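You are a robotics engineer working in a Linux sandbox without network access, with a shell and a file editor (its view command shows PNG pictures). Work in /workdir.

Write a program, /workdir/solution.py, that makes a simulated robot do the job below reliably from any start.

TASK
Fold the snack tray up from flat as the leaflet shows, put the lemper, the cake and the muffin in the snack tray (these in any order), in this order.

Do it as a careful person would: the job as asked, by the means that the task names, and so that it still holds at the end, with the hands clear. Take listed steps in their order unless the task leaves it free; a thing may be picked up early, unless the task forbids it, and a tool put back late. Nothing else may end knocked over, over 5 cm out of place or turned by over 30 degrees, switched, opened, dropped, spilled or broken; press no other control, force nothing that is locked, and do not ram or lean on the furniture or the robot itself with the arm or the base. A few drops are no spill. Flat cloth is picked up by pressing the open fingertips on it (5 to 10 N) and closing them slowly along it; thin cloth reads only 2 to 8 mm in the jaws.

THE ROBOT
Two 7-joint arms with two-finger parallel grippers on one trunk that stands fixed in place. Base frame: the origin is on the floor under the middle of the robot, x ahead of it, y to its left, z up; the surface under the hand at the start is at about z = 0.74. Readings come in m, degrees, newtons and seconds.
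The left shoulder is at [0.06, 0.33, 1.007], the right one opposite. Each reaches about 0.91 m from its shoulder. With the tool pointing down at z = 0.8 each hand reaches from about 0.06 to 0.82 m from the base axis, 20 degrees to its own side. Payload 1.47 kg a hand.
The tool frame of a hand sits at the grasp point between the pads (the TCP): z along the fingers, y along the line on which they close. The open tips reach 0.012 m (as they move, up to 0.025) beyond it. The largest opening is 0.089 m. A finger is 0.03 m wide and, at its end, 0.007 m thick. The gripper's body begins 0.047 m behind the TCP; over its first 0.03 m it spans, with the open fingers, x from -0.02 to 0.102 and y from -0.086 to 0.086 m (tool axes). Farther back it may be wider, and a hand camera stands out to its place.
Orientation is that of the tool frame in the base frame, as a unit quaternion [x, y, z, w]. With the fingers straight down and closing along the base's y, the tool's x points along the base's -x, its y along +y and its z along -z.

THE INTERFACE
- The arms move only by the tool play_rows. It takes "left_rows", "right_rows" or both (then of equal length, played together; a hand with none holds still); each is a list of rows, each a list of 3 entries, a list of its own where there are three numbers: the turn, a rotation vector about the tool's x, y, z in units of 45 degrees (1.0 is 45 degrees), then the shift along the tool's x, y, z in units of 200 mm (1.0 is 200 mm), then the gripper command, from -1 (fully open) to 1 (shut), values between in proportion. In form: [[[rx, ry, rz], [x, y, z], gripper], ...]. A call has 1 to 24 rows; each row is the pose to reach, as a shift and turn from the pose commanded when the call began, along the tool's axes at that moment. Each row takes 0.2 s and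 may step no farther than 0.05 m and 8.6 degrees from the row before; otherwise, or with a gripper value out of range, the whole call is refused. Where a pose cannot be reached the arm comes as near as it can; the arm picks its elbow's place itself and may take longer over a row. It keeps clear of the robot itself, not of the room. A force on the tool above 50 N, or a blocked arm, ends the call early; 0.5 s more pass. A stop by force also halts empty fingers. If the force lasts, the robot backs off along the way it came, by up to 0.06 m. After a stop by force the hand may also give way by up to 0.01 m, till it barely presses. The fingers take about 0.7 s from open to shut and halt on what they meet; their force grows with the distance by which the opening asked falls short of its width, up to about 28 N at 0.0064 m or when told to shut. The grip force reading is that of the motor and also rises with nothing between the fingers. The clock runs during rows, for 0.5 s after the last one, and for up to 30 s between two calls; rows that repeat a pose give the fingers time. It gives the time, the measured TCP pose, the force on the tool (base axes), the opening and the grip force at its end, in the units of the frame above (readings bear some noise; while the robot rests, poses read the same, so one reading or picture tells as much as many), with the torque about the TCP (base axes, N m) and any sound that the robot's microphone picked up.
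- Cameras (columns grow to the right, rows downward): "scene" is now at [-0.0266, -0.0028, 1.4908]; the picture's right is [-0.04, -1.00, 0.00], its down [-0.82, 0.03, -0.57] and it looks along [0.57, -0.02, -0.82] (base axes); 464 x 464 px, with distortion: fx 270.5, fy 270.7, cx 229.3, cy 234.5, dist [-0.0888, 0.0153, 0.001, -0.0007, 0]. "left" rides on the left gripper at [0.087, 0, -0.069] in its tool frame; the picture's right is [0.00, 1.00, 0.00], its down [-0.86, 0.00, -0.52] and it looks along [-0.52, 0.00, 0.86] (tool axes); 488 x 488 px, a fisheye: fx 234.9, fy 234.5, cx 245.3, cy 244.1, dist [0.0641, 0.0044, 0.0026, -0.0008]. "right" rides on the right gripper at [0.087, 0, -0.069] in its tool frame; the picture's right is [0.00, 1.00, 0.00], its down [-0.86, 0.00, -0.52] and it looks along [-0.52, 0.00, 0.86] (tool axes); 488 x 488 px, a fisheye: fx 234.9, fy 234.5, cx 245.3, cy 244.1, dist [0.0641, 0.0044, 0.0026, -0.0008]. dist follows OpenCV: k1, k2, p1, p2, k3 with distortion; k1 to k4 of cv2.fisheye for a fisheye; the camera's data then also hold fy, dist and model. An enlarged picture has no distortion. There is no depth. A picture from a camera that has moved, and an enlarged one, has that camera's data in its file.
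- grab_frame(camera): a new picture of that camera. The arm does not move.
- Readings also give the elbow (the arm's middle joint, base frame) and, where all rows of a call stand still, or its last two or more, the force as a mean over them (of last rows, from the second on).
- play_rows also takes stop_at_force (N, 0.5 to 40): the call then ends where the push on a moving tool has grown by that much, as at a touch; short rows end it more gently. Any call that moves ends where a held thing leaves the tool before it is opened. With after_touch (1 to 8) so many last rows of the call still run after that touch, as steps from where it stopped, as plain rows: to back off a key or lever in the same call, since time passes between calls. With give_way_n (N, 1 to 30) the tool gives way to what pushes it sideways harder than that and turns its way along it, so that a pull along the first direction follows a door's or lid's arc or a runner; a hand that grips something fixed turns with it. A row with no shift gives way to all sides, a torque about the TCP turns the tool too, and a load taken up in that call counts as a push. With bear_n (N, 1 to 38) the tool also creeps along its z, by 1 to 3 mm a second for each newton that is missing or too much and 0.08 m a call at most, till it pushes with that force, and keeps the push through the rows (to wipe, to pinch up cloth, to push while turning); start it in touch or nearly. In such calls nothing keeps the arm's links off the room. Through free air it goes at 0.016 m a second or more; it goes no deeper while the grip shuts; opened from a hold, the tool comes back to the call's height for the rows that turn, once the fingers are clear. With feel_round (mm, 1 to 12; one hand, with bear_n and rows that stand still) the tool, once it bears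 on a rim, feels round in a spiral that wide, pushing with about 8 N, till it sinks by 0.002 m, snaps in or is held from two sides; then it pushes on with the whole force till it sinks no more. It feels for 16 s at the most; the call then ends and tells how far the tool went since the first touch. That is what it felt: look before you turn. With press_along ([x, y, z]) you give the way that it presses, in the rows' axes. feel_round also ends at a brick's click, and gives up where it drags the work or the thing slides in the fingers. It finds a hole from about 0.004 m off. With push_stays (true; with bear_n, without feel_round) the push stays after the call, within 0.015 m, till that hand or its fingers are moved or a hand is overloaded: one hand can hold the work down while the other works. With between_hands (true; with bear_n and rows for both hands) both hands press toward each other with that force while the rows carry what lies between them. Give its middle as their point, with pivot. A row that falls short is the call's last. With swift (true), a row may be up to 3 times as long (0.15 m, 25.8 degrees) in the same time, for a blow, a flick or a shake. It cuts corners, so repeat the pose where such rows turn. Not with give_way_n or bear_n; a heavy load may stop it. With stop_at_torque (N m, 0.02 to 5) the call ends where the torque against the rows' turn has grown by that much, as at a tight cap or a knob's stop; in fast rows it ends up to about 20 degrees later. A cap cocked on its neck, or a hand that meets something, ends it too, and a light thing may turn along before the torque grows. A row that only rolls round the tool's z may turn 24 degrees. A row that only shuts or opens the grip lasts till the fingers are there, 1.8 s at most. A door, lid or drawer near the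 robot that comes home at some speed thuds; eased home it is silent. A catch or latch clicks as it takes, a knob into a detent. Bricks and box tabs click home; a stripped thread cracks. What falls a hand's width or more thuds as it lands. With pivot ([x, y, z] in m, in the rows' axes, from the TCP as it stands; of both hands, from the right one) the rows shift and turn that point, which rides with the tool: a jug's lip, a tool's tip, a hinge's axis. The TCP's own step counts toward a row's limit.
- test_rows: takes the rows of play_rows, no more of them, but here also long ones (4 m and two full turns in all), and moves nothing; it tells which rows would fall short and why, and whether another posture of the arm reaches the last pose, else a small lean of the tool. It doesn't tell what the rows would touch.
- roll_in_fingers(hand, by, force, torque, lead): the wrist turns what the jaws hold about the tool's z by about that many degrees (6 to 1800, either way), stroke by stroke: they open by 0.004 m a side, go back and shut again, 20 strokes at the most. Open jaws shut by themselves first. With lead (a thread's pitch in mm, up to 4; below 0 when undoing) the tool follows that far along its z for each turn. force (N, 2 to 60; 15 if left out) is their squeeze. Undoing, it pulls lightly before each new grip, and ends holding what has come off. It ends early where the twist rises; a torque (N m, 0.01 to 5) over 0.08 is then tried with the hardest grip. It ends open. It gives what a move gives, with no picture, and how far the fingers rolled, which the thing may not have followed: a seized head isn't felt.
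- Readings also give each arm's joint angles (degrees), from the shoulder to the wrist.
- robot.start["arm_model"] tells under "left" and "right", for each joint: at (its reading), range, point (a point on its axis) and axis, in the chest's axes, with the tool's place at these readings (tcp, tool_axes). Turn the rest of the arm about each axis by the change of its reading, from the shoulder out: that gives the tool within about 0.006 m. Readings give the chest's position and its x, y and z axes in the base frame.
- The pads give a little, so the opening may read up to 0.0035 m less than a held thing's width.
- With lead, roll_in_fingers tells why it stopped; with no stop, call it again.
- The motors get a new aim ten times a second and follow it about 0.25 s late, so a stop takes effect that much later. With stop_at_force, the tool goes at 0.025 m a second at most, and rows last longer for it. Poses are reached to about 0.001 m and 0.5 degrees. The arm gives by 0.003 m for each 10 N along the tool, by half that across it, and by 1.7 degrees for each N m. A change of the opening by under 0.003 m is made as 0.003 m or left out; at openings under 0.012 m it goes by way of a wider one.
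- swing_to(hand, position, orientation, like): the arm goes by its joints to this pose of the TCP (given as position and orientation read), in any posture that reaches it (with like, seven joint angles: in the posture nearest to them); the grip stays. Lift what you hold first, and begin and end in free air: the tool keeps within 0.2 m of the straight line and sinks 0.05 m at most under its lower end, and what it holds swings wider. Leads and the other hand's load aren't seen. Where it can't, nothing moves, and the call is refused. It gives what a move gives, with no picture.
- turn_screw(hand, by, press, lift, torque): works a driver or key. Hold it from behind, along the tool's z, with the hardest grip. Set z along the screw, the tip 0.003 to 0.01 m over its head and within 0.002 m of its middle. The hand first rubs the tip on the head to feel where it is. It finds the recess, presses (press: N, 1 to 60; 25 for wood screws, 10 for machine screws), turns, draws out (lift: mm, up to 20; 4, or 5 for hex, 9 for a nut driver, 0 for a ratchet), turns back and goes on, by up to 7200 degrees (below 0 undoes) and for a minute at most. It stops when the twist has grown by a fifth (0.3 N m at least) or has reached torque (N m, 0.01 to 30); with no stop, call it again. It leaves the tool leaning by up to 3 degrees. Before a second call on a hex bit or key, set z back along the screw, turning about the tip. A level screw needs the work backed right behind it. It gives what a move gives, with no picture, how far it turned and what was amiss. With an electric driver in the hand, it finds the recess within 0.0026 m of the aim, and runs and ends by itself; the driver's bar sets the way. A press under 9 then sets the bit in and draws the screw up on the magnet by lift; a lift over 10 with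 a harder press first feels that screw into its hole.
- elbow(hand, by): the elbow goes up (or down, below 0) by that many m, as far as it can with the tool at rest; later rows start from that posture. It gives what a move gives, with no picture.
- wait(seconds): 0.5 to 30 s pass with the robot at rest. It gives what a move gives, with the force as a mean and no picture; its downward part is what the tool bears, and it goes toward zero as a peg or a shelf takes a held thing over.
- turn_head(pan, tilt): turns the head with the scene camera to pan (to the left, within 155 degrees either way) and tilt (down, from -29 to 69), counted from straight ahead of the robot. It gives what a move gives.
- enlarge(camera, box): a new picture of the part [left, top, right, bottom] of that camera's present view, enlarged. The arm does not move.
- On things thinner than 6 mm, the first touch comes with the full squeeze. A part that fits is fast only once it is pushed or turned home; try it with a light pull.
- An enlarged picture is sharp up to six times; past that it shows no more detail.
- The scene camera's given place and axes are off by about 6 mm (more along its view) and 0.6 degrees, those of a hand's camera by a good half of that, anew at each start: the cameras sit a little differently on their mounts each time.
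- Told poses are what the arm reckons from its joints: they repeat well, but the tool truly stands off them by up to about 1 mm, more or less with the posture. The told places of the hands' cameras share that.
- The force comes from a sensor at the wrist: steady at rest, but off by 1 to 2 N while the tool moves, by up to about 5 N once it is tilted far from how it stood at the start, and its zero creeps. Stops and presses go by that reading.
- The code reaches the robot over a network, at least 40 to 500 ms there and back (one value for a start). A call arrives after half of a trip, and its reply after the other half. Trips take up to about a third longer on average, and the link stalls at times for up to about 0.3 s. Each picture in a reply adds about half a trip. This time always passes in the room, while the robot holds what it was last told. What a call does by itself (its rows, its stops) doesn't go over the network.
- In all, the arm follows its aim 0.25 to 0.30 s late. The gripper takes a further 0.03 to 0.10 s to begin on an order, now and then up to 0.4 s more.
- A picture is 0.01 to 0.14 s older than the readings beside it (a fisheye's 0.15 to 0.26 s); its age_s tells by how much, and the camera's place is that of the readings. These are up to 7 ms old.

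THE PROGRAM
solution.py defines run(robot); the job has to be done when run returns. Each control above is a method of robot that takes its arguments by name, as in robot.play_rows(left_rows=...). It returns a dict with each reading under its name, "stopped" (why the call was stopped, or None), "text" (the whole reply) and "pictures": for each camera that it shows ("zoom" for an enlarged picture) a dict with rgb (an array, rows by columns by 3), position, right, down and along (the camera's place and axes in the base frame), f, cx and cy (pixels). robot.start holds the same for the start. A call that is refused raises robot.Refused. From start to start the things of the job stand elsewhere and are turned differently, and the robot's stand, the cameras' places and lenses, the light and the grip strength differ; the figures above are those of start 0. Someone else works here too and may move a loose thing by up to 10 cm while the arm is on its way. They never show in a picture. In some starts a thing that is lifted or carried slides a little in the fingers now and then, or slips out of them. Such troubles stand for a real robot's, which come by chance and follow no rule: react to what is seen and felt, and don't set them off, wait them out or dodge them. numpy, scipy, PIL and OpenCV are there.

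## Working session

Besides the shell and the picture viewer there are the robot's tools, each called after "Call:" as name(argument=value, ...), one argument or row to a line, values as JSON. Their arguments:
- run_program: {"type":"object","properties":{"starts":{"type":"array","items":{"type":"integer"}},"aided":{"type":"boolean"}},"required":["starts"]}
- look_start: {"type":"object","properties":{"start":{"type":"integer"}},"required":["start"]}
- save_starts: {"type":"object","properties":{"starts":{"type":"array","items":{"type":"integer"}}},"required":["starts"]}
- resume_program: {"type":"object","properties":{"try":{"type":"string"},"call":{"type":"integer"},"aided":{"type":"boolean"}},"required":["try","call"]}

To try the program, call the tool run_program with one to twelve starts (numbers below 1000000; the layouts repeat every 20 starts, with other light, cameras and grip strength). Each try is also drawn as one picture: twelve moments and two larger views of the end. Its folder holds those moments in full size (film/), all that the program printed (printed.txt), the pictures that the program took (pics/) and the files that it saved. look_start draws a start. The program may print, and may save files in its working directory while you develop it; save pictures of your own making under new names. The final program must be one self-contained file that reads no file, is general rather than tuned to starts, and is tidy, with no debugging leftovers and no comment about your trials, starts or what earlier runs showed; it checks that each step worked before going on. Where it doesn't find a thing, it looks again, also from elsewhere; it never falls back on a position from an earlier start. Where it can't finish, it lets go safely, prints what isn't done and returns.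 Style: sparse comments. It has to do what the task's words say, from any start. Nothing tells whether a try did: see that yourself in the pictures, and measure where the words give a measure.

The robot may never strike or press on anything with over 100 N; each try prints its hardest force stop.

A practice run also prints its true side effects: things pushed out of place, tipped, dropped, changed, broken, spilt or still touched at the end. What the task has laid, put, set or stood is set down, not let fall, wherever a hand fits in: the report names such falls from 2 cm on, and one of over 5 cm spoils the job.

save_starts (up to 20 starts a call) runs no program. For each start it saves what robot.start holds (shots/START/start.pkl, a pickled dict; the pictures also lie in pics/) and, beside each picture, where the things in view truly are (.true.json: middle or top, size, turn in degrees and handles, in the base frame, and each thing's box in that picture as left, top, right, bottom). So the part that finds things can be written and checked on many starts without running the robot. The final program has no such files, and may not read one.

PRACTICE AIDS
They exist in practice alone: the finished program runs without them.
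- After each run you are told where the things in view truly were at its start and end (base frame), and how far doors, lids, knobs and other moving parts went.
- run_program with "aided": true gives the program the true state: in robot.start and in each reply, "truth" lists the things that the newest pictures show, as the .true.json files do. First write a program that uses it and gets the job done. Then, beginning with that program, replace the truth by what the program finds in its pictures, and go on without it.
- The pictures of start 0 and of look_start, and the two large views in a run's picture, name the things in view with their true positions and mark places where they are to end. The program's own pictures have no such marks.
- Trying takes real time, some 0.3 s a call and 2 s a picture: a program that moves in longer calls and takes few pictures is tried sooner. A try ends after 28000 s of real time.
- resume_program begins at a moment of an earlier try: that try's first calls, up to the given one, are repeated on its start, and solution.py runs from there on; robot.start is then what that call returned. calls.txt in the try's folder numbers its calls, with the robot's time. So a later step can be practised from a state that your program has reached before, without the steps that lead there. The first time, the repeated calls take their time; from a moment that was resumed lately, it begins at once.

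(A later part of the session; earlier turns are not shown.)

```bash
cd /workdir && wc lib.py && head -c 29000 lib.py
```

```text
  376  3296 20544 lib.py
import time
import numpy as np
from scipy.spatial.transform import Rotation as Rot

UP = np.array([0.0, 0.0, 1.0])
def unit(v):
    v = np.asarray(v, float); return v / np.linalg.norm(v)
def frame(z, x):
    z = unit(z); x = np.asarray(x, float); x = unit(x - z * (x @ z))
    return np.column_stack([x, np.cross(z, x), z])
def rot(axis, deg):
    return Rot.from_rotvec(unit(axis) * np.radians(deg)).as_matrix()
def hdir(deg):
    a = np.radians(deg); return np.array([np.cos(a), np.sin(a), 0.0])
def gcmd(w):
    return float(np.clip(1 - 2 * w / 0.089, -1, 1))

class Bot:
    def __init__(s, robot):
        s.r = robot; s.last = robot.start; s.p = {}; s.R = {}; s.g = {}; s.T = {}
        for h in ('left', 'right'):
            s.sync(h); w = s.last[h + '_gripper_width']
            s.g[h] = 1.0 if w < 0.003 else (-1.0 if w > 0.087 else gcmd(w))
        s.note(robot.start)
    def note(s, rep):
        if 'left_position' in rep: s.last = rep
        tr = rep.get('truth')
        if tr:
            for t in (tr['things'] if isinstance(tr, dict) else tr): s.T[t['name']] = t
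            s.seen = [t['name'] for t in (tr['things'] if isinstance(tr, dict) else tr)]
        return rep
    def pose(s, h):
        return np.array(s.last[h + '_position']), Rot.from_quat(s.last[h + '_orientation']).as_matrix()
    def sync(s, h):
        s.p[h], s.R[h] = s.pose(h)
    def rows(s, h, poses):
        p0, R0 = s.p[h], s.R[h]
        return [[(Rot.from_matrix(R0.T @ R).as_rotvec(degrees=True) / 45).tolist(), (R0.T @ (p - p0) / 0.2).tolist(), float(g)] for p, R, g in poses]
    def play(s, plan, **kw):
        n = max(len(v) for v in plan.values())
        plan = {h: v + [v[-1]] * (n - len(v)) for h, v in plan.items()}
        for i in range(0, n, 24):
            part = {h: v[i:i + 24] for h, v in plan.items()}
            rep = s.note(s.r.play_rows(**{h + '_rows': s.rows(h, v) for h, v in part.items()}, **kw))
            for h, v in part.items():
                s.p[h], s.R[h], s.g[h] = v[-1]
                if rep['stopped'] or kw.get('bear_n') or kw.get('give_way_n'): s.sync(h)
            if rep['stopped']: break
        return rep
    def path(s, h, way, step=0.04, turn=7.5):
        out = []; p0, R0, g0 = s.p[h], s.R[h], s.g[h]
        for w in way:
            p, R, g = (list(w) + [None, None])[:3]
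            p = p0 if p is None else np.asarray(p, float); R = R0 if R is None else R; g = g0 if g is None else g
            rv = Rot.from_matrix(R0.T @ R).as_rotvec()
            n = max(1, int(np.ceil(max(np.linalg.norm(p - p0) / step, np.degrees(np.linalg.norm(rv)) / turn) - 1e-6)))
            out += [(p0 + (p - p0) * k / n, R0 @ Rot.from_rotvec(rv * k / n).as_matrix(), g) for k in range(1, n + 1)]
            p0, R0, g0 = p, R, g
        return out
    def go(s, h, *way, step=0.04, turn=7.5, **kw):
        return s.play({h: s.path(h, way, step, turn)}, **kw)
    def show(s, tag, *hands):
        r = s.last
        for h in hands or ('left', 'right'):
            p, R = s.pose(h)
            print(f"{tag} t={r['time_s']} {h[0]} p={np.round(p,4)} err={np.round((p-s.p[h])*1000,1)} aerr={np.degrees(Rot.from_matrix(R.T@s.R[h]).magnitude()):.1f} F={r[h+'_force']} w={r[h+'_gripper_width']} stop={r['stopped']}")
    def zoom(s, cam, p, half, pic=None):
        pic = pic or s.r.grab_frame(camera=cam)['pictures'][cam]
        c = project(pic, np.asarray(p)[None])[0]
        d = np.linalg.norm(np.asarray(p) - pic['position']); k = half / d * pic['f']
        n = pic['rgb'].shape[0]
        c = np.clip(c, k, n - k)
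        return s.note(s.r.enlarge(camera=cam, box=[int(c[0] - k), int(c[1] - k), int(c[0] + k), int(c[1] + k)]))

def project(pic, P):
    d = np.asarray(P, float) - pic['position']
    x, y, z = d @ pic['right'], d @ pic['down'], d @ pic['along']
    model = pic.get('model')
    if model == 'fisheye':
        r = np.hypot(x, y) + 1e-12; t = np.arctan2(r, z); k = pic['dist']
        m = t * (1 + k[0] * t**2 + k[1] * t**4 + k[2] * t**6 + k[3] * t**8) / r
        a, b = x * m, y * m
    else:
        a, b = x / z, y / z
        if model:
            k1, k2, p1, p2, k3 = pic['dist']; r2 = a * a + b * b
            m = 1 + k1 * r2 + k2 * r2**2 + k3 * r2**3
            a, b = a * m + 2 * p1 * a * b + p2 * (r2 + 2 * a * a), b * m + p1 * (r2 + 2 * b * b) + 2 * p2 * a * b
    return np.stack([pic['cx'] + pic['f'] * a, pic['cy'] + pic.get('fy', pic['f']) * b], -1)

def tipz(w):
    return -0.0301 + np.sqrt(0.055**2 - (0.491 * w - 0.0083)**2)

class Tray:
    def __init__(s, c, yaw):
        s.c = np.array([c[0], c[1], 0.74]); s.u = hdir(yaw); s.v = hdir(yaw + 90)
    def __call__(s, u, v, z):
        return s.c + s.u * u + s.v * v + UP * z
    def d(s, u, v, z=0):
        return s.u * u + s.v * v + UP * z

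def true_tray(b):
    T = b.T['snack tray']; yaw = T['yaw']
    P = [(t['pivot'], t['axis']) for n, t in b.T.items() if 'pivot' in t and n.endswith(('front wall', 'back wall'))]
    if P:
        a = np.array(P[0][1]); y2 = np.degrees(np.arctan2(a[1], a[0])); yaw += ((y2 - yaw + 90) % 180 - 90) * 0.6
    if np.sin(np.radians(yaw)) < 0: yaw += 180
    return Tray(T['centre'], yaw)

def angles(b, tag=''):
    T = b.T['snack tray']
    g = getattr(b, 'mingap', 9); b.mingap = 9
    print(tag, f"t={b.last['time_s']} gap={g*1000:.0f}", T['centre'], T['yaw'], T['tilt'], ' '.join(''.join(w[0] for w in n.split()[2:]) + f"={t['now']:.0f}" for n, t in sorted(b.T.items()) if 'now' in t and n in b.seen))

def tipped(p, R, L=0.0242):
    return (np.asarray(p) - R[:, 2] * L, R)

class Kin:
    def __init__(s, start, h):
        m = start['arm_model'][h]; c = np.array(start['chest position']); A = np.array(start['chest axes']).T
        s.at = np.array(m['at']); s.lim = np.array(m['range'])
        s.pt = np.array(m['point']) @ A.T + c; s.ax = np.array([unit(A @ a) for a in m['axis']])
        s.tcp = A @ m['tcp'] + c; s.R0 = Rot.from_matrix(A @ np.array(m['tool_axes']).T).as_matrix()
    def fk(s, q):
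        Rs = Rot.from_rotvec(s.ax * np.radians(np.asarray(q) - s.at)[:, None]).as_matrix()
        R, t = np.eye(3), np.zeros(3); P, A = [], []
        for Ri, pt, ax in zip(Rs, s.pt, s.ax):
            P.append(R @ pt + t); A.append(R @ ax)
            t = R @ (pt - Ri @ pt) + t; R = R @ Ri
        return R @ s.tcp + t, R @ s.R0, np.array(P), np.array(A)
    def ik(s, p, R, q, pull=0.3, n=60):
        q = np.array(q, float)
        for i in range(n):
            pp, RR, P, A = s.fk(q)
            e = np.r_[p - pp, 0.3 * Rot.from_matrix(R @ RR.T).as_rotvec()]
            J = np.vstack([np.cross(A, pp - P).T, 0.3 * A.T])
            Ji = J.T @ np.linalg.inv(J @ J.T + 1e-4 * np.eye(6))
            want = np.zeros(7); want[2] = -np.radians(q[2]); want[4] = -0.3 * np.radians(q[4])
            dq = Ji @ e + (np.eye(7) - Ji @ J) @ want * (pull if i < n - 10 else 0)
            dq *= min(1, 0.3 / (np.abs(dq).max() + 1e-9))
            q += np.degrees(dq)
            q[:6] = np.clip(q[:6], s.lim[:6, 0], s.lim[:6, 1]); q[6] = (q[6] + 180) % 360 - 180
        return q, np.linalg.norm(e)
    def posture(s, p, R):
        sh = s.pt[0]; q = np.array([0, 10, 0, 120, 0, 60, 0.0])
        pp = s.fk(q)[0]
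        q[0] = s.ax[0][2] * np.degrees(np.arctan2(*(p - sh)[1::-1]) - np.arctan2(*(pp - sh)[1::-1]))
        return s.ik(p, R, q)

def travel(b, h, p, R, g=None, lift=None):
    K = Kin(b.r.start, h); q0 = np.array(b.last[h + '_joint angles']); q1, e = K.posture(np.asarray(p), R)
    if e > 0.002: print('travel: unreachable', h, np.round(p, 3), round(e, 3))
    p0 = b.p[h]; n = int(max(np.abs(q1 - q0).max() / 6, np.linalg.norm(p - p0) / 0.04)) + 1
    way = []
    if lift is not None and p0[2] < lift: p0 = np.r_[p0[:2], lift]; way.append((p0, None))
    p1 = np.r_[p[:2], max(p[2], lift or 0)]
    for k in range(1, n):
        way.append((p0 + (p1 - p0) * k / n, K.fk(q0 + (q1 - q0) * k / n)[1], g))
    rows = b.path(h, way + [(p1, R, g)], 0.048, 8.4); g = rows[-1][2]; left = p1[2] - p[2]
    while left > 1e-4:
        left = max(0, left - np.clip(left * 0.4, 0.006, 0.03)); rows.append((p + UP * left, R, g))
    rep = b.play({h: rows})
    dq = np.abs(np.array(rep[h + '_joint angles']) - q1).max()
    if dq > 25: print('posture', h, rep[h + '_joint angles'], np.round(q1))
    return rep

def hold(b, h, tip, R, force=15, g=1.0, L=0.0242, lift=0.87):
    travel(b, h, *tipped(tip + UP * 0.012, R, L), g, lift)
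    b.go(h, tipped(tip - UP * 0.006, R, L), step=0.003, stop_at_force=3)
    b.play({h: [(b.p[h], b.R[h], g)] * 6}, bear_n=force, press_along=(R.T @ -UP).tolist(), push_stays=True)

def lean(R, toward, deg):
    return rot(np.cross(UP, toward), deg) @ R

np.set_printoptions(suppress=True, precision=4, linewidth=200)
class Flap:
    """Poses of the outer pad's tip corner in the plane of a fold: a outward from the hinge, z above it."""
    def __init__(s, b, h, hinge, o, cam, w):
        s.b, s.h, s.H, s.o, s.w = b, h, hinge, o, w
        s.F = frame(-UP, cam); s.s = np.sign(s.F[:, 1] @ o); s.y = 0.0
    def off(s, w, side=1):
        return np.array([0, s.s * (side * w / 2 + s.y), tipz(w)])
    def at(s, a, z, ln, w=None, side=1):
        w = s.w if w is None else w; R = lean(s.F, s.o, ln)
        return (s.H + s.o * a + UP * z - R @ s.off(w, side), R, gcmd(w))
    def arc(s, r, th, ln, w=None):
        return s.at(r * np.cos(np.radians(th)), r * np.sin(np.radians(th)), ln, w)
    def now(s, side=1):
        p, R = s.b.pose(s.h); d = p + R @ s.off(s.b.last[s.h + '_gripper_width'], side) - s.H
        return np.array([d @ s.o, d[2]])
    def force(s):
        f = np.array(s.b.last[s.h + '_force']); return np.array([f @ s.o, f[2]])
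    def st(s, tag, *names):
        b = s.b; T = b.T['snack tray']; oh = 'left' if s.h == 'right' else 'right'
        print(tag, f"tip={np.round(s.now()*1000,1)} F={np.round(s.force(),1)} w={b.last[s.h+'_gripper_width']}", [b.T['snack tray ' + n]['now'] for n in names], T['centre'], T['yaw'], T['tilt'], 'H', b.last[oh + '_force'], b.last['stopped'] or '')

def bear(b, h, rows, N, along):
    return b.play({h: rows}, bear_n=N, press_along=(b.R[h].T @ along).tolist(), push_stays=True)
def preload(b, h, N, want):
    """Shift a bearing hand till the work pushes it sideways with `want`."""
    for _ in range(2):
        d = (np.array(b.last[h + '_force']) - want) * [1, 1, 0] / 1500
        if np.linalg.norm(d) < 0.001: break
        bear(b, h, b.path(h, [(b.p[h] + d,)], step=0.004) + [(b.p[h] + d, b.R[h], b.g[h])] * 2, N, -UP)
def rise(b, h, z):
    b.go(h, (b.p[h] + UP * 0.015,), step=0.005); b.sync(h); b.go(h, (np.r_[b.p[h][:2], max(z, b.p[h][2])],))

def hand_boxes(w):
    t = tipz(w) * 1000; y = w * 500; B = []
    for s in (1, -1):
        for y0, y1, z0, z1 in ((y, y + 7, t - 40, t), (y, y + 18, t - 52, t - 38), (y + 5, y + 35, t - 68, t - 52), (0, max(55, y + 42), t - 115, t - 62)):
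            B.append((-15, 15, min(s * y0, s * y1), max(s * y0, s * y1), z0, z1))
    B += [(-20, 35, -51, 51, -77, -47), (-35, 35, -51, 51, -170, -77), (-62, -35, -25, 25, -140, -95), (35, 102, -25, 25, -100, -50), (-45, 45, -45, 45, -290, -170)]
    B = np.array(B) / 1000; return B[:, 0::2], B[:, 1::2]
def hand_points(w):
    lo, hi = hand_boxes(w); g = np.array([(a, b, c) for a in (0, .5, 1) for b in (0, .25, .5, .75, 1) for c in (0, .25, .5, .75, 1)])
    return (lo[:, None] + (hi - lo)[:, None] * g).reshape(-1, 3)
def hand_gap(A, B):
    out = 9
    for (p, R, g), (q, S, k) in ((A, B), (B, A)):
        P = (hand_points((1 - g) * 0.0445) @ R.T + p - q) @ S; lo, hi = hand_boxes((1 - k) * 0.0445)
        d = np.maximum(lo[:, None] - P, P - hi[:, None])
        out = min(out, (np.linalg.norm(np.maximum(d, 0), axis=2) + np.minimum(d.max(2), 0)).min())
    return out
_play = Bot.play
def checked_play(s, plan, **kw):
    n = max(len(v) for v in plan.values())
    get = lambda h, i: plan[h][min(i, len(plan[h]) - 1)] if h in plan else (s.p[h], s.R[h], s.g[h])
    gap = min(hand_gap(get('left', i), get('right', i)) for i in range(n))
    s.mingap = min(getattr(s, 'mingap', 9), gap)
    rep = _play(s, plan, **kw)
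    if rep['stopped'] and not kw.get('stop_at_force'): print('   STOPPED', rep['stopped'])
    if 'short' in rep['text'] or 'not reach' in rep['text']: print('   TEXT', [l for l in rep['text'].split('\n') if 'short' in l or 'reach' in l])
    return rep
Bot.play = checked_play
def other(h): return 'left' if h == 'right' else 'right'
def side(h): return 1 if h == 'left' else -1
def park(b, h, T):
    if b.p[h][2] < 0.84: rise(b, h, 0.85)
    d = (b.p[h] - T.c) @ T.u * side(h)
    if d < 0.15: b.go(h, (b.p[h] + T.u * side(h) * (0.15 - d),))

def dev_bot(robot, s):
    import pickle
    if 'arm_model' not in robot.start:
        st = pickle.load(open(f'/workdir/shots/{s}/start.pkl', 'rb'))
        for k in ('arm_model', 'chest position', 'chest axes'): robot.start.setdefault(k, st[k])
    return Bot(robot)

def pin(b, h, tip, R, N, want=None):
    hold(b, h, tip, R, N, lift=0.86); b.shift = np.zeros(3); b.pinN = N
    for _ in range(2 if want is not None else 0):
        d = (np.array(b.last[h + '_force']) - want) * [1, 1, 0] / 1500
        if np.linalg.norm(d) < 0.001: break
        bear(b, h, b.path(h, [(b.p[h] + d,)], step=0.004) + [(b.p[h] + d, b.R[h], b.g[h])] * 2, N, -UP); b.shift += d
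def unpin(b, h):
    if np.linalg.norm(b.shift) > 0.001: bear(b, h, b.path(h, [(b.p[h] - b.shift,)], step=0.004), b.pinN, -UP)
    rise(b, h, 0.86)
def carry(f, N, steps, name, ln=7, dl=0):
    b, h, o = f.b, f.h, f.o; t = np.cross(UP, o)
    for d in steps:
        r = f.now(); L = np.hypot(*r); aa = np.degrees(np.arctan2(r[1], r[0])) + d * np.arange(1, 6) / 5; am = np.radians(aa[2])
        rows = [f.arc(L, a, ln + dl * (j + 1) / 5) for j, a in enumerate(aa)]
        slack = (b.p[h] - rows[0][0]) @ t + np.clip(b.last[h + '_force'] @ t / 1200, -0.004, 0.004)
        rep = bear(b, h, [(p + t * slack, R, g) for p, R, g in rows], N, -(o * np.cos(am) + UP * np.sin(am))); ln += dl
        if name: f.st(f"carry lat={b.last[h + '_force'] @ t:.1f}", *name)
        if rep['stopped']: raise RuntimeError('carry stopped')
    return ln
def long_wall(b, s, name, h, N=16):
    T = true_tray(b); o = T.v * s; k = other(h); m = T.u * side(h); enames = [e + name.split()[0] + ' ear' for e in ('left ', 'right ')]
    park(b, h, T)
    pin(b, k, T(0, -0.015 * s, 0.003) - m * 0.005, lean(frame(-UP, -o), -m, 22), 32, -o * 9.5)
    T = true_tray(b)
    f = Flap(b, h, T(0.0, s * 0.0565, 0.0015) + m * 0.015, o, m, 0.035)
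    travel(b, h, *f.at(0.054, 0.006, 7), lift=0.85)
    b.go(h, f.at(0.054, -0.006, 7), step=0.002, stop_at_force=3)
    z0 = f.now()[1]
    bear(b, h, [f.at(0.054, z0, 7)] * 6, N * 0.7, -o)
    carry(f, N, (0, 4, 5, 5, 6), [name])
    ln = carry(f, N, (8, 10, 12), None, 7, 2); f.st('carried', name)
    r = f.now()
    b.go(h, f.at(r[0] + 0.016, r[1] + 0.008, ln), f.at(0.06, 0.03, ln), step=0.004); b.sync(h); f.st('rel', name)
    f.H = f.H + m * 0.05
    f.w = 0.0; f.y = -0.007
    b.go(h, f.at(0.060, 0.04, 20)); b.play({h: [f.at(0.060, 0.04, 20)]}); b.go(h, f.at(0.056, 0.009, 20), step=0.01)
    print('gap', b.mingap); b.mingap = 9
    b.go(h, *[f.arc(0.044, a, 20) for a in (12, 20, 30, 40, 50)], *[f.arc(0.040, a, 20) for a in range(60, 121, 10)], f.arc(0.041, 130, 16), f.arc(0.042, 140, 12), f.arc(0.042, 150, 8), step=0.007); st2(f, 'over', [name] + enames)
    for N in (16, 24, 28):
        r = f.now(); da = np.clip(-0.040 - r[0], -0.004, 0.004)
        bear(b, h, b.path(h, [(b.p[h] + o * da,)]) * 5, N, -UP); st2(f, f'bear {N}', [name] + enames)
        if f.now()[1] < 0.005: break
    b.go(h, *[f.arc(0.038, a, 10) for a in np.linspace(160, 80, 9)], f.at(0.015, 0.037, 15), f.at(0.02, 0.08, 15)); st2(f, 'released', [name] + enames)
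    park(b, h, T); unpin(b, k)
def ears(b, h):
    T = true_tray(b); k = other(h); m = T.u * side(h)
    park(b, h, T)
    pin(b, k, T(0, 0, 0.003) - m * 0.045, lean(frame(-UP, -m), -m, 22), 28, m * 3)
    T = true_tray(b); R = frame(-UP, m)
    for s in (1, -1):
        name = ('right' if h == 'left' else 'left') + (' back' if s > 0 else ' front') + ' ear'
        at = lambda a, c, z=12: tipped(T(0, s * (56.5 - c) / 1000, z / 1000) + m * (94.5 + a) / 1000, R) + (1.0,)
        travel(b, h, *at(28, -58), lift=0.85)
        way = [(42, -20), (48, -5), (48, 10), (35, 24), (16, 31), (2, 36), (-7, 34), (-15, 27)]
        b.go(h, *[at(*w) for w in way], step=0.008); print(name, b.T['snack tray ' + name]['now'], b.last[h + '_force'])
        b.go(h, at(2, 36), at(16, 31), at(36, 30), at(36, 30, 70), step=0.015); angles(b)

def end_names(h):
    n = 'right' if h == 'left' else 'left'
    return [n + x for x in (' outer wall', ' wall top', ' inner wall', ' back ear', ' front ear')] + ['back wall', 'front wall']
def end_lift(b, h):
    T = true_tray(b); m = T.u * side(h); names = end_names(h)
    f = Flap(b, h, T(0, 0, 0.0015) + m * 0.150, m, -side(h) * T.v, 0.03)
    travel(b, h, *f.at(0.057, 0.006, 8), lift=0.84)
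    b.go(h, f.at(0.057, -0.006, 8), step=0.002, stop_at_force=3)
    bear(b, h, [f.at(0.057, f.now()[1], 8)] * 8, 8, -m); f.st('press', *names)
    ln = carry(f, 8, (5, 6, 8, 12, 12, 10), None, 8); st2(f, 'carried', names)
    r = f.now()
    b.go(h, f.at(r[0] + 0.016, r[1] + 0.008, ln), f.at(0.062, 0.03, ln), step=0.005); b.sync(h); f.st('rel', *names)
    f.H = T(0, 0, 0.0015) + m * 0.0985
    return f

def st2(f, tag, names, side=1):
    b = f.b; print(tag, f"tip={np.round(f.now(side)*1000,1)} F={np.round(f.force(),1)} w={b.last[f.h+'_gripper_width']}", [b.T['snack tray ' + n]['now'] for n in names], b.T['snack tray']['centre'][:2], b.last['stopped'] or '', *[l for l in b.last['text'].split('\n') if 'hear' in l or 'sound' in l or 'click' in l or 'microph' in l], [k for k in b.last if 'sound' in k or 'hear' in k] or '')


def end_flap(b, h):
    T = true_tray(b); m = T.u * side(h)
    return Flap(b, h, T(0, 0, 0.0015) + m * 0.0985, m, -side(h) * T.v, 0.03)
def roll(f, names):
    b, h = f.b, f.h; across = f.F[:, 0]
    def P(a, z, ln=0, w=0, v=0):
        f.y = 0; p, R, g = f.at(a / 1000, z / 1000, ln, w / 1000, side=-1); return p + across * v / 1000, R, g
    def K(a, z, ln, w=0, v=0):
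        return P(a + 7 * np.cos(np.radians(ln)), z - 7 * np.sin(np.radians(ln)), ln, w, v)
    def back(r, th, ln, w=0):
        return K(r * np.cos(np.radians(th)), r * np.sin(np.radians(th)), ln, w)
    b.go(h, back(116, 15, 20)); b.go(h, back(108, 4, 20), step=0.01)
    for part in ([(95, 5), (90, 9), (88, 16), (88, 24), (88, 32)], [(88, a) for a in range(40, 105, 8)]):
        b.go(h, *[back(*q, 20) for q in part], step=0.013); st2(f, 'up', names, -1)
    for a, z, ln, w, v in ((-27, 82, 19, 28, 5), (-33, 72, 17, 56, 15), (-36, 62, 15, 56, 25), (-37, 55, 15, 56, 31)):
        b.go(h, K(a, z, ln, w, v), step=0.004); st2(f, 'roll', names, -1)
    for a, z, ln, w in ((-30, 46, 14, 52), (-29, 42, 10, 32), (-28, 30, 5, 30), (-25, 20, 0, 26.5), (-18, 15, 0, 19.5), (-11, 13, 0, 12.5)):
        b.go(h, P(a, z, ln, w, 31), step=0.004); st2(f, 'down', names, -1)
        if np.linalg.norm(f.force()) > 22: raise RuntimeError('jam')
    return P
def press(b, k, N, n=4):
    d = np.clip(np.array(b.last[k + '_force']) * [1, 1, 0] / 1300, -0.004, 0.004)
    return bear(b, k, [(b.p[k] + d, b.R[k], b.g[k])] * n, N, -UP)
def lock(f, P, names):
    b, h = f.b, f.h; k = other(h); across = f.F[:, 0]
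    unpin(b, k)
    R = lean(frame(-UP, -across), -across, 27)
    p, Rw = b.pose(h); mid = f.H + f.o * ((p - f.H) @ f.o)
    edge = mid - across * 0.047 + UP * 0.060; tip = edge - R[:, 0] * 0.015
    travel(b, k, *tipped(tip - f.o * 0.06 + UP * 0.02 - across * 0.01, R), 1.0, 0.86)
    b.go(k, tipped(tip, R), step=0.015)
    clicks = [0]
    def tell(tag):
        q, S = b.pose(k); e = q + S[:, 2] * 0.0242 + S[:, 0] * 0.015 - f.H
        st2(f, f"{tag} edge a={e @ f.o * 1000:.1f} z={e[2] * 1000:.1f} Fk={b.last[k + '_force']}", names, -1)
        clicks[0] += str(b.last.get('heard', '')).count('click')
        return clicks[0] >= 2
    tell('above')
    press(b, k, 8); tell('press 8')
    for N in (12, 20, 28, 35):
        press(b, k, N)
        if tell(f'press {N}'): break
        b.play({h: [(b.p[h], b.R[h], 1.0)] * 3})
        if tell('pinch'): break
        press(b, k, N)
        if tell(f'press {N}'): break
        b.play({h: [(b.p[h], b.R[h], gcmd(0.014))] * 3})
        if tell('loose'): break
    rise(b, k, 0.85); tell('lifted')
    b.play({h: [(b.p[h], b.R[h], gcmd(0.03))] * 3}); tell('open')
    print(b.mingap)
```

```bash
cd /workdir && cat e.py tools.py mont.py t.py; ls runs/037_start18 runs/037_start18/pics | head -40; cat runs/037_start18/printed.txt | cut -c1-220 | tail -70
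```

```text
def run(robot):
    b = Bot(robot); h='left'
    b.play({k: b.path(k, [(np.array([0.36, side(k)*0.52, 1.0]), None)]) for k in ('left','right')})
    b.note(robot.grab_frame(camera='scene')); T = true_tray(b); angles(b)
    R = frame(-UP, -T.u); w=0.085
    travel(b, h, T(0,0,0.003+tipz(w)+0.012), R, gcmd(w), lift=0.9)
    b.go(h, (T(0,0,0.003+tipz(w)-0.006),), step=0.003, stop_at_force=2)
    bear(b, h, [(b.p[h], b.R[h], b.g[h])]*3, 6, -UP); b.show('press', h)
    yaw = np.degrees(np.arctan2(T.u[1], T.u[0]))
    bear(b, h, b.path(h, [(b.p[h]+[-0.03,0,0],)], step=0.01), 6, -UP); b.show('x', h); angles(b)
    for i in range(3):
        bear(b, h, b.path(h, [(b.p[h], rot(UP,(90-yaw)/3)@b.R[h])], turn=3), 6, -UP); b.show('turn', h); angles(b); print(b.last[h+'_moment'])
    bear(b, h, b.path(h, [(np.r_[0.44,0.19,b.p[h][2]],)], step=0.01), 6, -UP); b.show('y', h); angles(b)
    rise(b,h,0.9); T=true_tray(b)
    for k,cams in (('left',(-T.u,-T.v,T.u)),('right',(-T.u,-T.v,T.u))):
        for c,z in zip(cams,(0.15,0.19,0.13)):
            travel(b,k,T(0,0,z)-c*0.02+T.u*side(k)*0.03,frame(-UP,c),-1.0,lift=0.9); b.note(robot.wait(seconds=0.5)); b.note(robot.grab_frame(camera=k))
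        travel(b,k,np.array([0.36, side(k)*0.45, 1.0]),b.R[k])
    b.note(robot.grab_frame(camera='scene')); angles(b)
exec(open('/workdir/lib.py').read())
import json, cv2, glob, pickle
from PIL import Image
np.set_printoptions(suppress=True, precision=4, linewidth=200)
def load(f):
    d=json.load(open(f.replace('.png','.json')))
    d={k:(np.array(v) if isinstance(v,list) else v) for k,v in d.items()}
    d['rgb']=np.array(Image.open(f).convert('RGB')); return d
def rect(pic,T,ur,vr,z,res):
    U,V=np.meshgrid(np.arange(ur[0],ur[1],res*np.sign(ur[1]-ur[0])),np.arange(vr[0],vr[1],res*np.sign(vr[1]-vr[0])))
    P=T.c+U[...,None]*T.u+V[...,None]*T.v+UP*z
    q=project(pic,P).astype(np.float32)
    return cv2.remap(pic['rgb'],q[...,0],q[...,1],cv2.INTER_CUBIC)
import sys
from PIL import Image
out,cols,size=sys.argv[1],int(sys.argv[2]),int(sys.argv[3])
fs=sys.argv[4:]
rows=(len(fs)+cols-1)//cols
W=Image.new('RGB',(size*cols,size*rows))
for k,f in enumerate(fs):
    im=Image.open(f).convert('RGB'); s=size/max(im.size)
    W.paste(im.resize((int(im.size[0]*s),int(im.size[1]*s)),Image.LANCZOS),(size*(k%cols),size*(k//cols)))
W.save(out)
exec(open('vt.py').read())
ims=[]
fs=[sorted(glob.glob('runs/040_start18/pics/*right.png'))[i] for i in(0,4)]+['runs/039_start18/pics/033_right.png','runs/039_start18/pics/050_right.png']
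for f in fs:
    v=View(load(f)); c=v.colour[120:400,60:420]
    ims.append(v.pic['rgb'][120:400,60:420])
    a,g,l=np.moveaxis(c,-1,0); m=np.zeros(c.shape,np.uint8)+60
    m[(g<-0.16)&(a<-0.3)&(l>-1.4)]=(255,0,128); m[(a<-0.68)&(g>0.03)&(l>-1.1)]=(255,255,0); m[(g>0.02)&(l<-0.7)&(a>-0.68)&(a<0.1)]=(0,200,0); m[a>0.25]=(0,0,255)
    ims.append(m)
    ims.append(cv2.applyColorMap(np.clip(128+g*500,0,255).astype(np.uint8),cv2.COLORMAP_JET)[...,::-1])
    ims.append(cv2.applyColorMap(np.clip(200+l*100,0,255).astype(np.uint8),cv2.COLORMAP_JET)[...,::-1])
sheet(ims,4)
runs/037_start18:
calls.txt
film
film.png
pics
printed.txt
solution.py

runs/037_start18/pics:
173_right.json
173_right.png
 t=294.4 gap=1 [0.441, 0.116, 0.742] 90.0 0 bw=88 fw=88 lbe=90 lfe=90 liw=85 low=89 lwt=95 rfe=75 riw=0 row=-0 rwt=0
 t=311.1 gap=173 [0.443, 0.118, 0.741] 90.0 0 bw=88 fw=88 lbe=90 lfe=90 liw=86 low=89 lwt=94 rbe=76 rfe=75 riw=0 row=0
press tip=[48.5  0.3] F=[8.2 0.7] w=0.0315 [0.0, 0.1, 0.1, 76.0, 74.7, 88.1, 88.0] [0.443, 0.118, 0.741] 90.0 0 H [1.1, 3.3, 27.5] 
carried tip=[28.7 38.9] F=[5.8 4.4] w=0.0311 [-0.0, 19.7, 32.5, 76.0, 74.7, 88.1, 88.1] [0.443, 0.117]  
rel tip=[59.  28.3] F=[-0.1  1. ] w=0.0301 [0.2, 5.3, 11.2, 76.0, 74.7, 88.1, 88.1] [0.443, 0.117, 0.741] 90.0 0 H [0.3, 1.9, 28.1] 
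up tip=[82.1 43.6] F=[1.8 1. ] w=0.0 [12.1, 17.3, 26.9, 76.0, 74.7, 88.1, 88.1] [0.443, 0.117]  
up tip=[-15.   83.4] F=[0.6 2.3] w=0.0 [82.8, 19.7, 26.9, 88.7, 74.7, 87.5, 87.5] [0.443, 0.117]  
roll tip=[-20.5  79.4] F=[0.3 2.1] w=0.028 [90.5, 17.7, 24.2, 88.7, 90.0, 87.7, 87.6] [0.443, 0.117]  
roll tip=[-25.9  70.5] F=[0.3 3.6] w=0.0563 [90.5, 26.9, 32.0, 88.7, 90.0, 87.7, 87.7] [0.443, 0.117]  
roll tip=[-28.9  60.2] F=[0.1 3.9] w=0.0563 [90.5, 45.1, 31.2, 90.0, 90.0, 87.8, 87.7] [0.443, 0.117]  
roll tip=[-30.6  52.9] F=[-0.5  3.7] w=0.0563 [90.3, 59.4, 30.5, 89.8, 89.8, 87.8, 87.7] [0.443, 0.116]  
down tip=[-30.8  46.7] F=[-0.2  3.6] w=0.0528 [90.4, 71.2, 30.4, 89.8, 89.8, 87.8, 87.7] [0.443, 0.116]  
down tip=[-29.   42.5] F=[0.1 2.5] w=0.0318 [88.4, 85.3, 25.5, 89.3, 89.3, 87.9, 87.7] [0.443, 0.116]  
down tip=[-28.1  31.4] F=[-0.9  4.4] w=0.029 [89.8, 98.8, 31.3, 89.5, 89.5, 87.9, 87.7] [0.443, 0.116]  
down tip=[-25.9  20.6] F=[-1.6  3.7] w=0.0262 [89.7, 98.9, 49.0, 89.5, 89.5, 88.0, 87.7] [0.443, 0.116]  
down tip=[-21.2  18.8] F=[-2.4 10.8] w=0.0213 [89.6, 98.7, 58.2, 89.5, 89.5, 88.0, 87.7] [0.443, 0.116]  
down tip=[-20.   18.9] F=[-6.2 11.5] w=0.0203 [88.7, 96.6, 62.4, 89.4, 89.4, 88.0, 87.7] [0.443, 0.116]  
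   TEXT time_s: 356.6
left_position: [0.4759, 0.2104, 0.785]
left_orientation: [1.0, -0.001, 0.01, 0.011]
left_force: [-2.0, -0.9, 12.6]
left_moment: [-0.75, -0.25, -0.05]
left_gripper_width: 0.0192
left_grip_force: 18.3
left_joint angles: [23.8, 11.4, -7.8, 137.9, 5.1, 29.5, 11.7]
left_elbow: [0.1621, 0.29
posture right [36.8, 21.4, 16.9, 111.2, -20.5, 43.1, 35.1] [ 67.  23.  -6. 113. -37.  37. -90.]
above edge a=-154.9 z=76.8 Fk=[-0.1, 0.7, -0.9] tip=[-16.2  18.8] F=[-1.3 13. ] w=0.0192 [88.6, 91.0, 70.7, 89.4, 89.4, 88.0, 88.0] [0.444, 0.119]  
press 8 edge a=-152.1 z=67.3 Fk=[0.1, 0.7, -0.4] tip=[-16.2  18.8] F=[-1.5 13.9] w=0.0192 [88.6, 91.0, 70.8, 89.4, 89.4, 88.0, 88.0] [0.444, 0.119]  
press 12 edge a=-151.5 z=45.4 Fk=[0.0, 0.7, -0.8] tip=[-16.2  18.8] F=[-1.8 13. ] w=0.0192 [88.6, 91.0, 70.8, 89.4, 89.4, 88.0, 88.0] [0.444, 0.119]  
pinch edge a=-151.8 z=31.5 Fk=[-0.1, 0.9, -0.6] tip=[-15.   18.9] F=[-1.2 11.3] w=0.0178 [88.7, 85.9, 78.3, 89.4, 89.4, 88.0, 88.0] [0.444, 0.119]  
press 12 edge a=-151.3 z=9.2 Fk=[0.0, 0.8, -0.6] tip=[-14.5  18.7] F=[-0.6 13.8] w=0.0175 [88.7, 84.7, 79.9, 89.4, 89.4, 88.0, 88.0] [0.444, 0.119]  
loose edge a=-150.5 z=6.0 Fk=[-3.4, -3.4, 10.4] tip=[-13.6  18.9] F=[0.9 0.8] w=0.0164 [88.6, 80.1, 87.1, 89.4, 89.4, 88.0, 88.0] [0.444, 0.119]  
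press 20 edge a=-150.4 z=6.1 Fk=[-2.3, -3.0, 19.5] tip=[-13.6  18.9] F=[1.7 0.6] w=0.0164 [88.6, 80.1, 87.1, 89.4, 89.4, 88.0, 88.0] [0.444, 0.119]  
pinch edge a=-150.4 z=6.1 Fk=[-2.4, -3.0, 19.7] tip=[-11.3  19.1] F=[3.2 1.1] w=0.0136 [89.6, 71.6, 100.7, 89.5, 89.5, 88.0, 88.0] [0.444, 0.119]  
press 20 edge a=-150.5 z=6.3 Fk=[-0.6, 0.7, 20.2] tip=[-7.2 19. ] F=[5.3 1.5] w=0.0095 [89.9, 70.6, 109.4, 89.6, 89.6, 88.0, 88.0] [0.444, 0.119]  
loose edge a=-150.4 z=6.4 Fk=[-0.6, 0.8, 20.1] tip=[-9.3 19.1] F=[-0.3  0.9] w=0.0136 [89.5, 76.8, 102.1, 89.5, 89.5, 88.0, 88.1] [0.444, 0.119]  
press 28 edge a=-150.4 z=6.2 Fk=[-2.7, -3.9, 29.6] tip=[-9.3 19.1] F=[-0.3  0.8] w=0.0136 [89.5, 77.6, 101.4, 89.5, 89.5, 88.0, 88.1] [0.444, 0.119]  
pinch edge a=-150.5 z=6.2 Fk=[-2.6, -3.7, 29.4] tip=[-7.1 19.1] F=[0.7 0.8] w=0.0095 [89.6, 79.0, 101.4, 89.5, 89.5, 88.0, 88.1] [0.444, 0.119]  
press 28 edge a=-150.4 z=6.6 Fk=[1.1, 0.8, 27.6] tip=[-7.2 19.2] F=[1.  1.3] w=0.0095 [89.6, 79.0, 101.4, 89.5, 89.5, 88.0, 88.1] [0.444, 0.119]  
loose edge a=-150.4 z=6.6 Fk=[1.0, 0.7, 27.8] tip=[-9.6 18.9] F=[-0.4  0.8] w=0.0136 [89.5, 79.2, 99.8, 89.5, 89.5, 88.0, 88.1] [0.444, 0.119]  
press 35 edge a=-150.4 z=6.3 Fk=[-3.3, -3.9, 36.5] tip=[-9.7 19. ] F=[-0.3  0.8] w=0.0136 [89.5, 79.2, 99.8, 89.5, 89.5, 88.0, 88.1] [0.444, 0.119]  
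pinch edge a=-150.3 z=6.3 Fk=[-3.3, -3.9, 36.3] tip=[-7.1 19.1] F=[1.4 0.8] w=0.0095 [89.6, 80.3, 100.1, 89.5, 89.5, 88.0, 88.7] [0.444, 0.119]  heard: click, click ['heard']
lifted edge a=-156.9 z=76.5 Fk=[-0.2, 0.3, -0.8] tip=[-7.5 19.2] F=[-0.3  0.8] w=0.0095 [89.6, 80.3, 100.1, 89.5, 89.5, 88.0, 88.9] [0.445, 0.118]  
open edge a=-156.6 z=77.0 Fk=[-0.1, 0.5, -0.7] tip=[-17.6  19.5] F=[-0.4  0.8] w=0.0297 [89.5, 80.4, 98.6, 89.5, 89.5, 88.0, 88.9] [0.445, 0.118]  
-0.026859963583192564
 t=383.4 gap=-27 [0.445, 0.118, 0.741] 90.0 0 fw=89 lbe=90 lfe=90 liw=86 low=89 lwt=93 rbe=90 rfe=90 riw=99 row=90 rwt=80
 t=387.0 gap=61 [0.445, 0.118, 0.741] 90.0 0 fw=89 lbe=90 lfe=90 liw=86 low=89 lwt=93 rbe=90 rfe=90 riw=99 row=90 rwt=80
```

```bash
cd /workdir && for r in 033 034 035 036 037 039 040; do echo "== $r"; ls runs/${r}_start18; done; ls runs/036_start18/*.py 2>/dev/null; cat runs/036_start18/printed.txt | cut -c1-200 | tail -50
```

```text
== 033
calls.txt
film
film.png
pics
printed.txt
solution.py
== 034
calls.txt
film
film.png
pics
printed.txt
solution.py
== 035
calls.txt
film
film.png
pics
printed.txt
solution.py
== 036
calls.txt
film
film.png
pics
printed.txt
solution.py
== 037
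calls.txt
film
film.png
pics
printed.txt
solution.py
== 039
calls.txt
film
film.png
pics
printed.txt
solution.py
== 040
calls.txt
film
film.png
pics
printed.txt
solution.py
runs/036_start18/solution.py
press tip=[48.2 -0.3] F=[8.4 2. ] w=0.0315 [0.0, -0.0, -0.0, 77.2, 73.5, 85.2, 84.8] [0.43, 0.117, 0.741] 94.0 0 H [-0.3, -2.3, 29.0] 
carried tip=[28.2 38.8] F=[6.6 4.7] w=0.0311 [-0.0, 16.3, 37.9, 77.2, 73.5, 85.2, 84.8] [0.43, 0.118]  
rel tip=[58.3 26.9] F=[-0.3 -0.5] w=0.0301 [0.0, 2.4, 13.7, 77.2, 73.5, 85.2, 84.8] [0.43, 0.118, 0.741] 94.0 0 H [-0.2, -2.0, 29.1] 
up tip=[81.6 44.3] F=[ 1.  -0.7] w=0.0 [12.7, 13.9, 31.0, 77.2, 73.4, 85.2, 84.8] [0.43, 0.118]  
up tip=[-14.7  83.5] F=[0.4 0.8] w=0.0 [85.6, 12.7, 28.5, 88.7, 88.5, 82.8, 80.5] [0.43, 0.118]  
roll tip=[-20.4  80.8] F=[0.2 0.8] w=0.028 [90.5, 12.9, 28.6, 90.0, 90.0, 82.8, 80.5] [0.43, 0.118]  
roll tip=[-26.2  71.5] F=[-0.1  2.4] w=0.0563 [90.5, 19.4, 39.0, 90.1, 90.1, 82.8, 80.5] [0.43, 0.118]  
roll tip=[-30.1  62.6] F=[0.  2.8] w=0.0563 [90.5, 31.0, 43.0, 90.0, 90.1, 82.8, 80.5] [0.43, 0.118]  
roll tip=[-31.   55.3] F=[-1.   3.2] w=0.0563 [90.0, 42.1, 44.9, 89.6, 89.8, 82.8, 80.5] [0.43, 0.118]  
down tip=[-30.4  47.8] F=[-1.   2.4] w=0.0522 [88.9, 56.5, 45.9, 89.3, 89.3, 82.8, 80.7] [0.43, 0.118]  
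down tip=[-28.8  43.6] F=[-0.3  1.5] w=0.0318 [87.3, 69.3, 41.4, 89.0, 88.9, 82.8, 80.8] [0.43, 0.118]  
   STOPPED stopped in row 3 (right hand): the held thing left the tool; the commanded pose is now the measured one
down tip=[-28.2  32.9] F=[-0.1  0.8] w=0.0297 [89.0, 77.6, 52.3, 89.5, 92.4, 83.0, 82.1] [0.43, 0.118] stopped in row 3 (right hand): the held thing left the tool; the commanded pose is now the measur
   STOPPED stopped in row 3 (right hand): the held thing left the tool; the commanded pose is now the measured one
down tip=[-25.4  22.4] F=[0.4 0.3] w=0.0262 [89.4, 84.5, 62.5, 90.0, 91.9, 83.8, 83.5] [0.43, 0.118] stopped in row 3 (right hand): the held thing left the tool; the commanded pose is now the measured
down tip=[-18.5  15.4] F=[1.5 4.3] w=0.0196 [89.3, 86.5, 76.1, 89.4, 89.4, 84.2, 84.2] [0.43, 0.118]  
down tip=[-15.9  15.1] F=[-2.   2.9] w=0.0171 [88.6, 79.7, 87.7, 89.3, 89.3, 84.2, 84.2] [0.43, 0.118]  
above edge a=-4.8 z=59.5 Fk=[0.2, 0.2, 0.8] tip=[-12.5  14.7] F=[-0.1  3.6] w=0.014 [89.1, 73.5, 98.7, 89.4, 89.4, 84.2, 84.2] [0.431, 0.117]  
press 8 edge a=-5.1 z=51.4 Fk=[-1.9, 1.8, 7.1] tip=[-12.5  14.7] F=[0. 4.] w=0.014 [89.1, 73.5, 98.7, 89.4, 89.4, 84.2, 84.2] [0.431, 0.117]  
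press 14 edge a=-5.0 z=51.2 Fk=[-4.5, 3.8, 13.6] tip=[-12.5  14.7] F=[0.1 3.8] w=0.014 [89.1, 73.5, 98.7, 89.4, 89.4, 84.2, 84.2] [0.431, 0.117]  
press 20 edge a=-4.7 z=51.1 Fk=[-7.2, 4.7, 21.3] tip=[-12.6  14.7] F=[0.2 3.6] w=0.0143 [89.1, 73.5, 98.7, 89.4, 89.4, 84.2, 84.2] [0.431, 0.117]  
pinch edge a=-4.7 z=51.1 Fk=[-5.4, 4.9, 18.2] tip=[-8.5 14.1] F=[2.8 2.8] w=0.0095 [89.7, 75.1, 105.3, 89.5, 89.5, 84.2, 84.2] [0.433, 0.118]  
press 28 edge a=-4.1 z=50.9 Fk=[-8.1, 5.6, 27.9] tip=[-8. 14.] F=[1.6 1.3] w=0.0095 [89.7, 76.1, 104.2, 89.5, 89.5, 84.2, 84.2] [0.434, 0.117]  
loose edge a=-0.1 z=49.6 Fk=[-5.2, 1.2, 26.6] tip=[-9.7 14.1] F=[ 0.9 -1.2] w=0.0143 [89.3, 89.7, 89.5, 89.5, 89.5, 87.4, 87.4] [0.436, 0.117]  heard: click, click ['heard']
   STOPPED stopped in row 4 (left hand): the force on the tool passed its limit at 50 N (the readings are from after the stop); the commanded pose is now the measured one
press 35 edge a=1.7 z=49.6 Fk=[0.8, 0.8, 2.8] tip=[-10.9  14.2] F=[-0.2 -0.6] w=0.0143 [89.4, 95.2, 85.3, 89.5, 89.5, 87.8, 87.8] [0.44, 0.116] stopped in row 4 (left hand): the force on the tool pass
lifted edge a=0.7 z=79.4 Fk=[0.2, -0.3, 0.6] tip=[-10.2  13.9] F=[-0.2 -0.7] w=0.0143 [89.4, 95.2, 85.3, 89.5, 89.5, 87.9, 87.8] [0.441, 0.116]  
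open edge a=1.0 z=79.5 Fk=[0.3, 0.0, 0.7] tip=[-18.3  14.3] F=[-0.3 -0.7] w=0.0304 [89.4, 95.2, 85.3, 89.5, 89.5, 87.9, 87.8] [0.441, 0.116]  
0.010678089871781028
 t=288.8 gap=11 [0.441, 0.116, 0.742] 90.0 0 bw=88 fw=88 lbe=90 lfe=90 liw=85 low=89 lwt=95 rbe=76 rfe=75 riw=0 row=-0 rwt=0
```

View /workdir/start0/pics/000_scene.png

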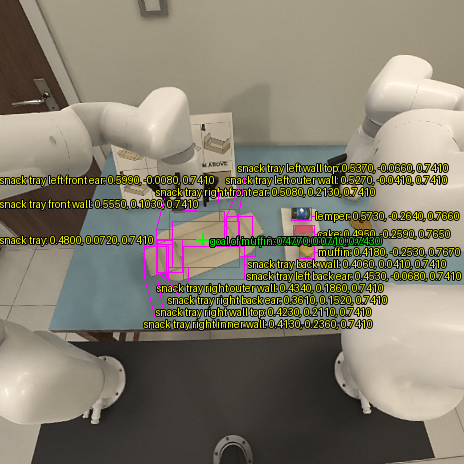

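```bash
cd /workdir && for r in 031 032 033 034 035 036 037 039 040; do echo "== $r"; sed -n '/^def run/,$p' runs/${r}_start18/solution.py; done | cut -c1-260
```

```text
== 031
def run(robot):
    b = Bot(robot); b.g['left']=b.g['right']=1.0
    ears(b, 'left'); park(b, 'left', true_tray(b)); unpin(b, 'right')
    ears(b, 'right')
    f = end_lift(b, 'right'); angles(b)
    names = end_names('right')
    clamp_crease(f, names); robot.grab_frame(camera='right'); angles(b)
== 032
def run(robot):
    b = Bot(robot); b.g['left']=1.0; b.g['right']=gcmd(0.03)
    f = end_flap(b,'right'); names = end_names('right')
    P = roll(f, names); robot.grab_frame(camera='right'); angles(b)
    for w in (5, 0):
        b.play({'right':[P(-3.25-w/2, 13, 0, w)]*3}); st2(f, 'pinch', names, -1)
    for z in (10, 7):
        b.go('right', P(-3.25, z, 0, 0), step=0.001); st2(f, 'push', names, -1)
    b.go('right', P(-13, 9, 0, 20)); st2(f, 'open', names, -1); robot.grab_frame(camera='right'); angles(b)
== 033
def run(robot):
    b = Bot(robot); b.g['left']=1.0; b.g['right']=gcmd(0.03)
    f = end_flap(b,'right'); names = end_names('right')
    P = roll(f, names); robot.grab_frame(camera='right'); angles(b)
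    for w in (5, 0):
        b.play({'right':[P(-3.25-w/2, 13, 0, w)]*3}); st2(f, 'pinch', names, -1)
    for z in (10, 7):
        b.go('right', P(-3.25, z, 0, 0), step=0.001); st2(f, 'push', names, -1)
    b.go('right', P(-13, 9, 0, 20)); st2(f, 'open', names, -1); robot.grab_frame(camera='right'); angles(b)
== 034
def run(robot):
    b = Bot(robot); b.g['left']=1.0; b.g['right']=gcmd(0.03)
    f = end_flap(b,'right'); names = end_names('right')
    P = roll(f, names); robot.grab_frame(camera='right'); angles(b)
    for w in (5, 0):
        b.play({'right':[P(-3.25-w/2, 13, 0, w)]*3}); st2(f, 'pinch', names, -1)
    for z in (10, 7):
        b.go('right', P(-3.25, z, 0, 0), step=0.001); st2(f, 'push', names, -1)
    b.go('right', P(-13, 9, 0, 20)); st2(f, 'open', names, -1); robot.grab_frame(camera='right'); angles(b)
== 035
def run(robot):
    b = Bot(robot); b.g['left']=1.0; h='right'; b.g[h]=1.0
    f = end_flap(b,h); names = end_names(h)
    def P(a, z, ln=0, w=0): return f.at(a / 1000, z / 1000, ln, w / 1000, side=-1)
    st2(f,'start',names,-1)
    for N in (15, 22, 28, 34, 40-2):
        b.play({h:[(b.p[h],b.R[h],1.0)]*3}, bear_n=N, press_along=[0,0,1]); st2(f, f'bear {N}', names, -1)
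        if f.now()[1]<0.006: break
    b.go(h, P(-16, 13, 0, 22)); b.play({h:[P(-16, 13, 0, 22)]}); b.sync(h); st2(f, 'open', names, -1)
    b.go(h, P(-30, 13, 0, 40), step=0.005); st2(f, 'open', names, -1)
    b.go(h, P(-30, 70, 0, 40)); st2(f, 'up', names, -1); robot.grab_frame(camera=h)
    b.play({h:[P(-30, 70, 0, 0)]}); b.go(h, P(-3, 58, 0, 0))
    for N in (6, 12, 18, 24, 30):
        bear(b, h, [(b.p[h],b.R[h],1.0)]*4, N, -UP); st2(f, f'top {N}', names, -1)
    rise(b, h, 0.83); st2(f, 'up', names, -1); robot.grab_frame(camera=h)
== 036
def run(robot):
    b = Bot(robot); b.g['left']=b.g['right']=1.0; b.shift=np.zeros(3); b.pinN=28
    f = end_lift(b,'right'); names = end_names('right')
    P = roll(f, names); lock(f, P, names); robot.grab_frame(camera='right'); angles(b)
== 037
def run(robot):
    b = Bot(robot); b.g['left']=1.0; b.g['right']=gcmd(0.03); b.shift=np.zeros(3); b.pinN=28
    T = true_tray(b)
    rise(b,'right',0.86); park(b,'left',T); 
    b.go('left',(T(0.25,0,0.16),frame(-UP,b.R['left'][:,0]))); angles(b)
    m = T.u
    pin(b,'right',T(-0.045,0,0.003), lean(frame(-UP,-m),-m,8), 28, m*3); angles(b)
    f = end_lift(b,'left'); names = end_names('left')
    P = roll(f, names); lock(f, P, names); angles(b)
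    park(b,'right',T); rise(b,'left',0.9); angles(b)
== 039
def run(robot):
    b = Bot(robot); h='right'
    rise(b,'left',1.0)
    for name, wd, ang, sq in (('cake',0.030,90,(6,3,0,-3)),('lemper',0.038,0,(6,3,0,-3)),('muffin',0.044,0,(6,3,0,-3))):
        t=b.T[name]; c=np.array(t['centre']); y=hdir(t['yaw']+ang)
        x=np.cross(y,-UP); x=x if x[1]<0 else -x
        R=frame(-UP,x); p=np.r_[c[:2],0.754+tipz(wd)]
        travel(b,h,p,R,gcmd(wd+0.02),lift=0.87)
        for d in sq:
            r=b.play({h:[(p,R,gcmd(wd+d/1000))]*3}); print(name,d,r[h+'_gripper_width'],r[h+'_grip_force'],r[h+'_force'],b.T[name]['centre'],b.T[name]['size'],r['stopped'])
        robot.grab_frame(camera=h)
        r=b.go(h,(p+UP*0.02,),step=0.005); r=b.note(robot.wait(seconds=1.0)); b.note(robot.grab_frame(camera=h)); print(' lifted',r[h+'_gripper_width'],r[h+'_grip_force'],r[h+'_force'],b.T[name])
        b.go(h,(p,),step=0.005); b.play({h:[(p,R,gcmd(wd+0.02))]*2}); rise(b,h,0.87)
== 040
def run(robot):
    b = Bot(robot); h='right'; b.g[h]=gcmd(0.05)
    b.show('s',h)
    def tr():
        b.note(robot.grab_frame(camera=h)); t=b.T['cake']; print(b.last['time_s'], b.last[h+'_position'], b.last[h+'_gripper_width'], b.last[h+'_force'], t['centre'], t['yaw'], t['tilt'])
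    tr(); tr()
    c=np.array([0.558,-0.211]); y=hdir(-145+90); x=np.cross(y,-UP); x=x if x[1]<0 else -x; R=frame(-UP,x)
    for z in (0.85,0.835,0.82,0.81,0.80,0.79,0.778):
        b.go(h,(np.r_[c,z],R)); tr()
        if abs(b.last[h+'_force'][2])>2: break
```

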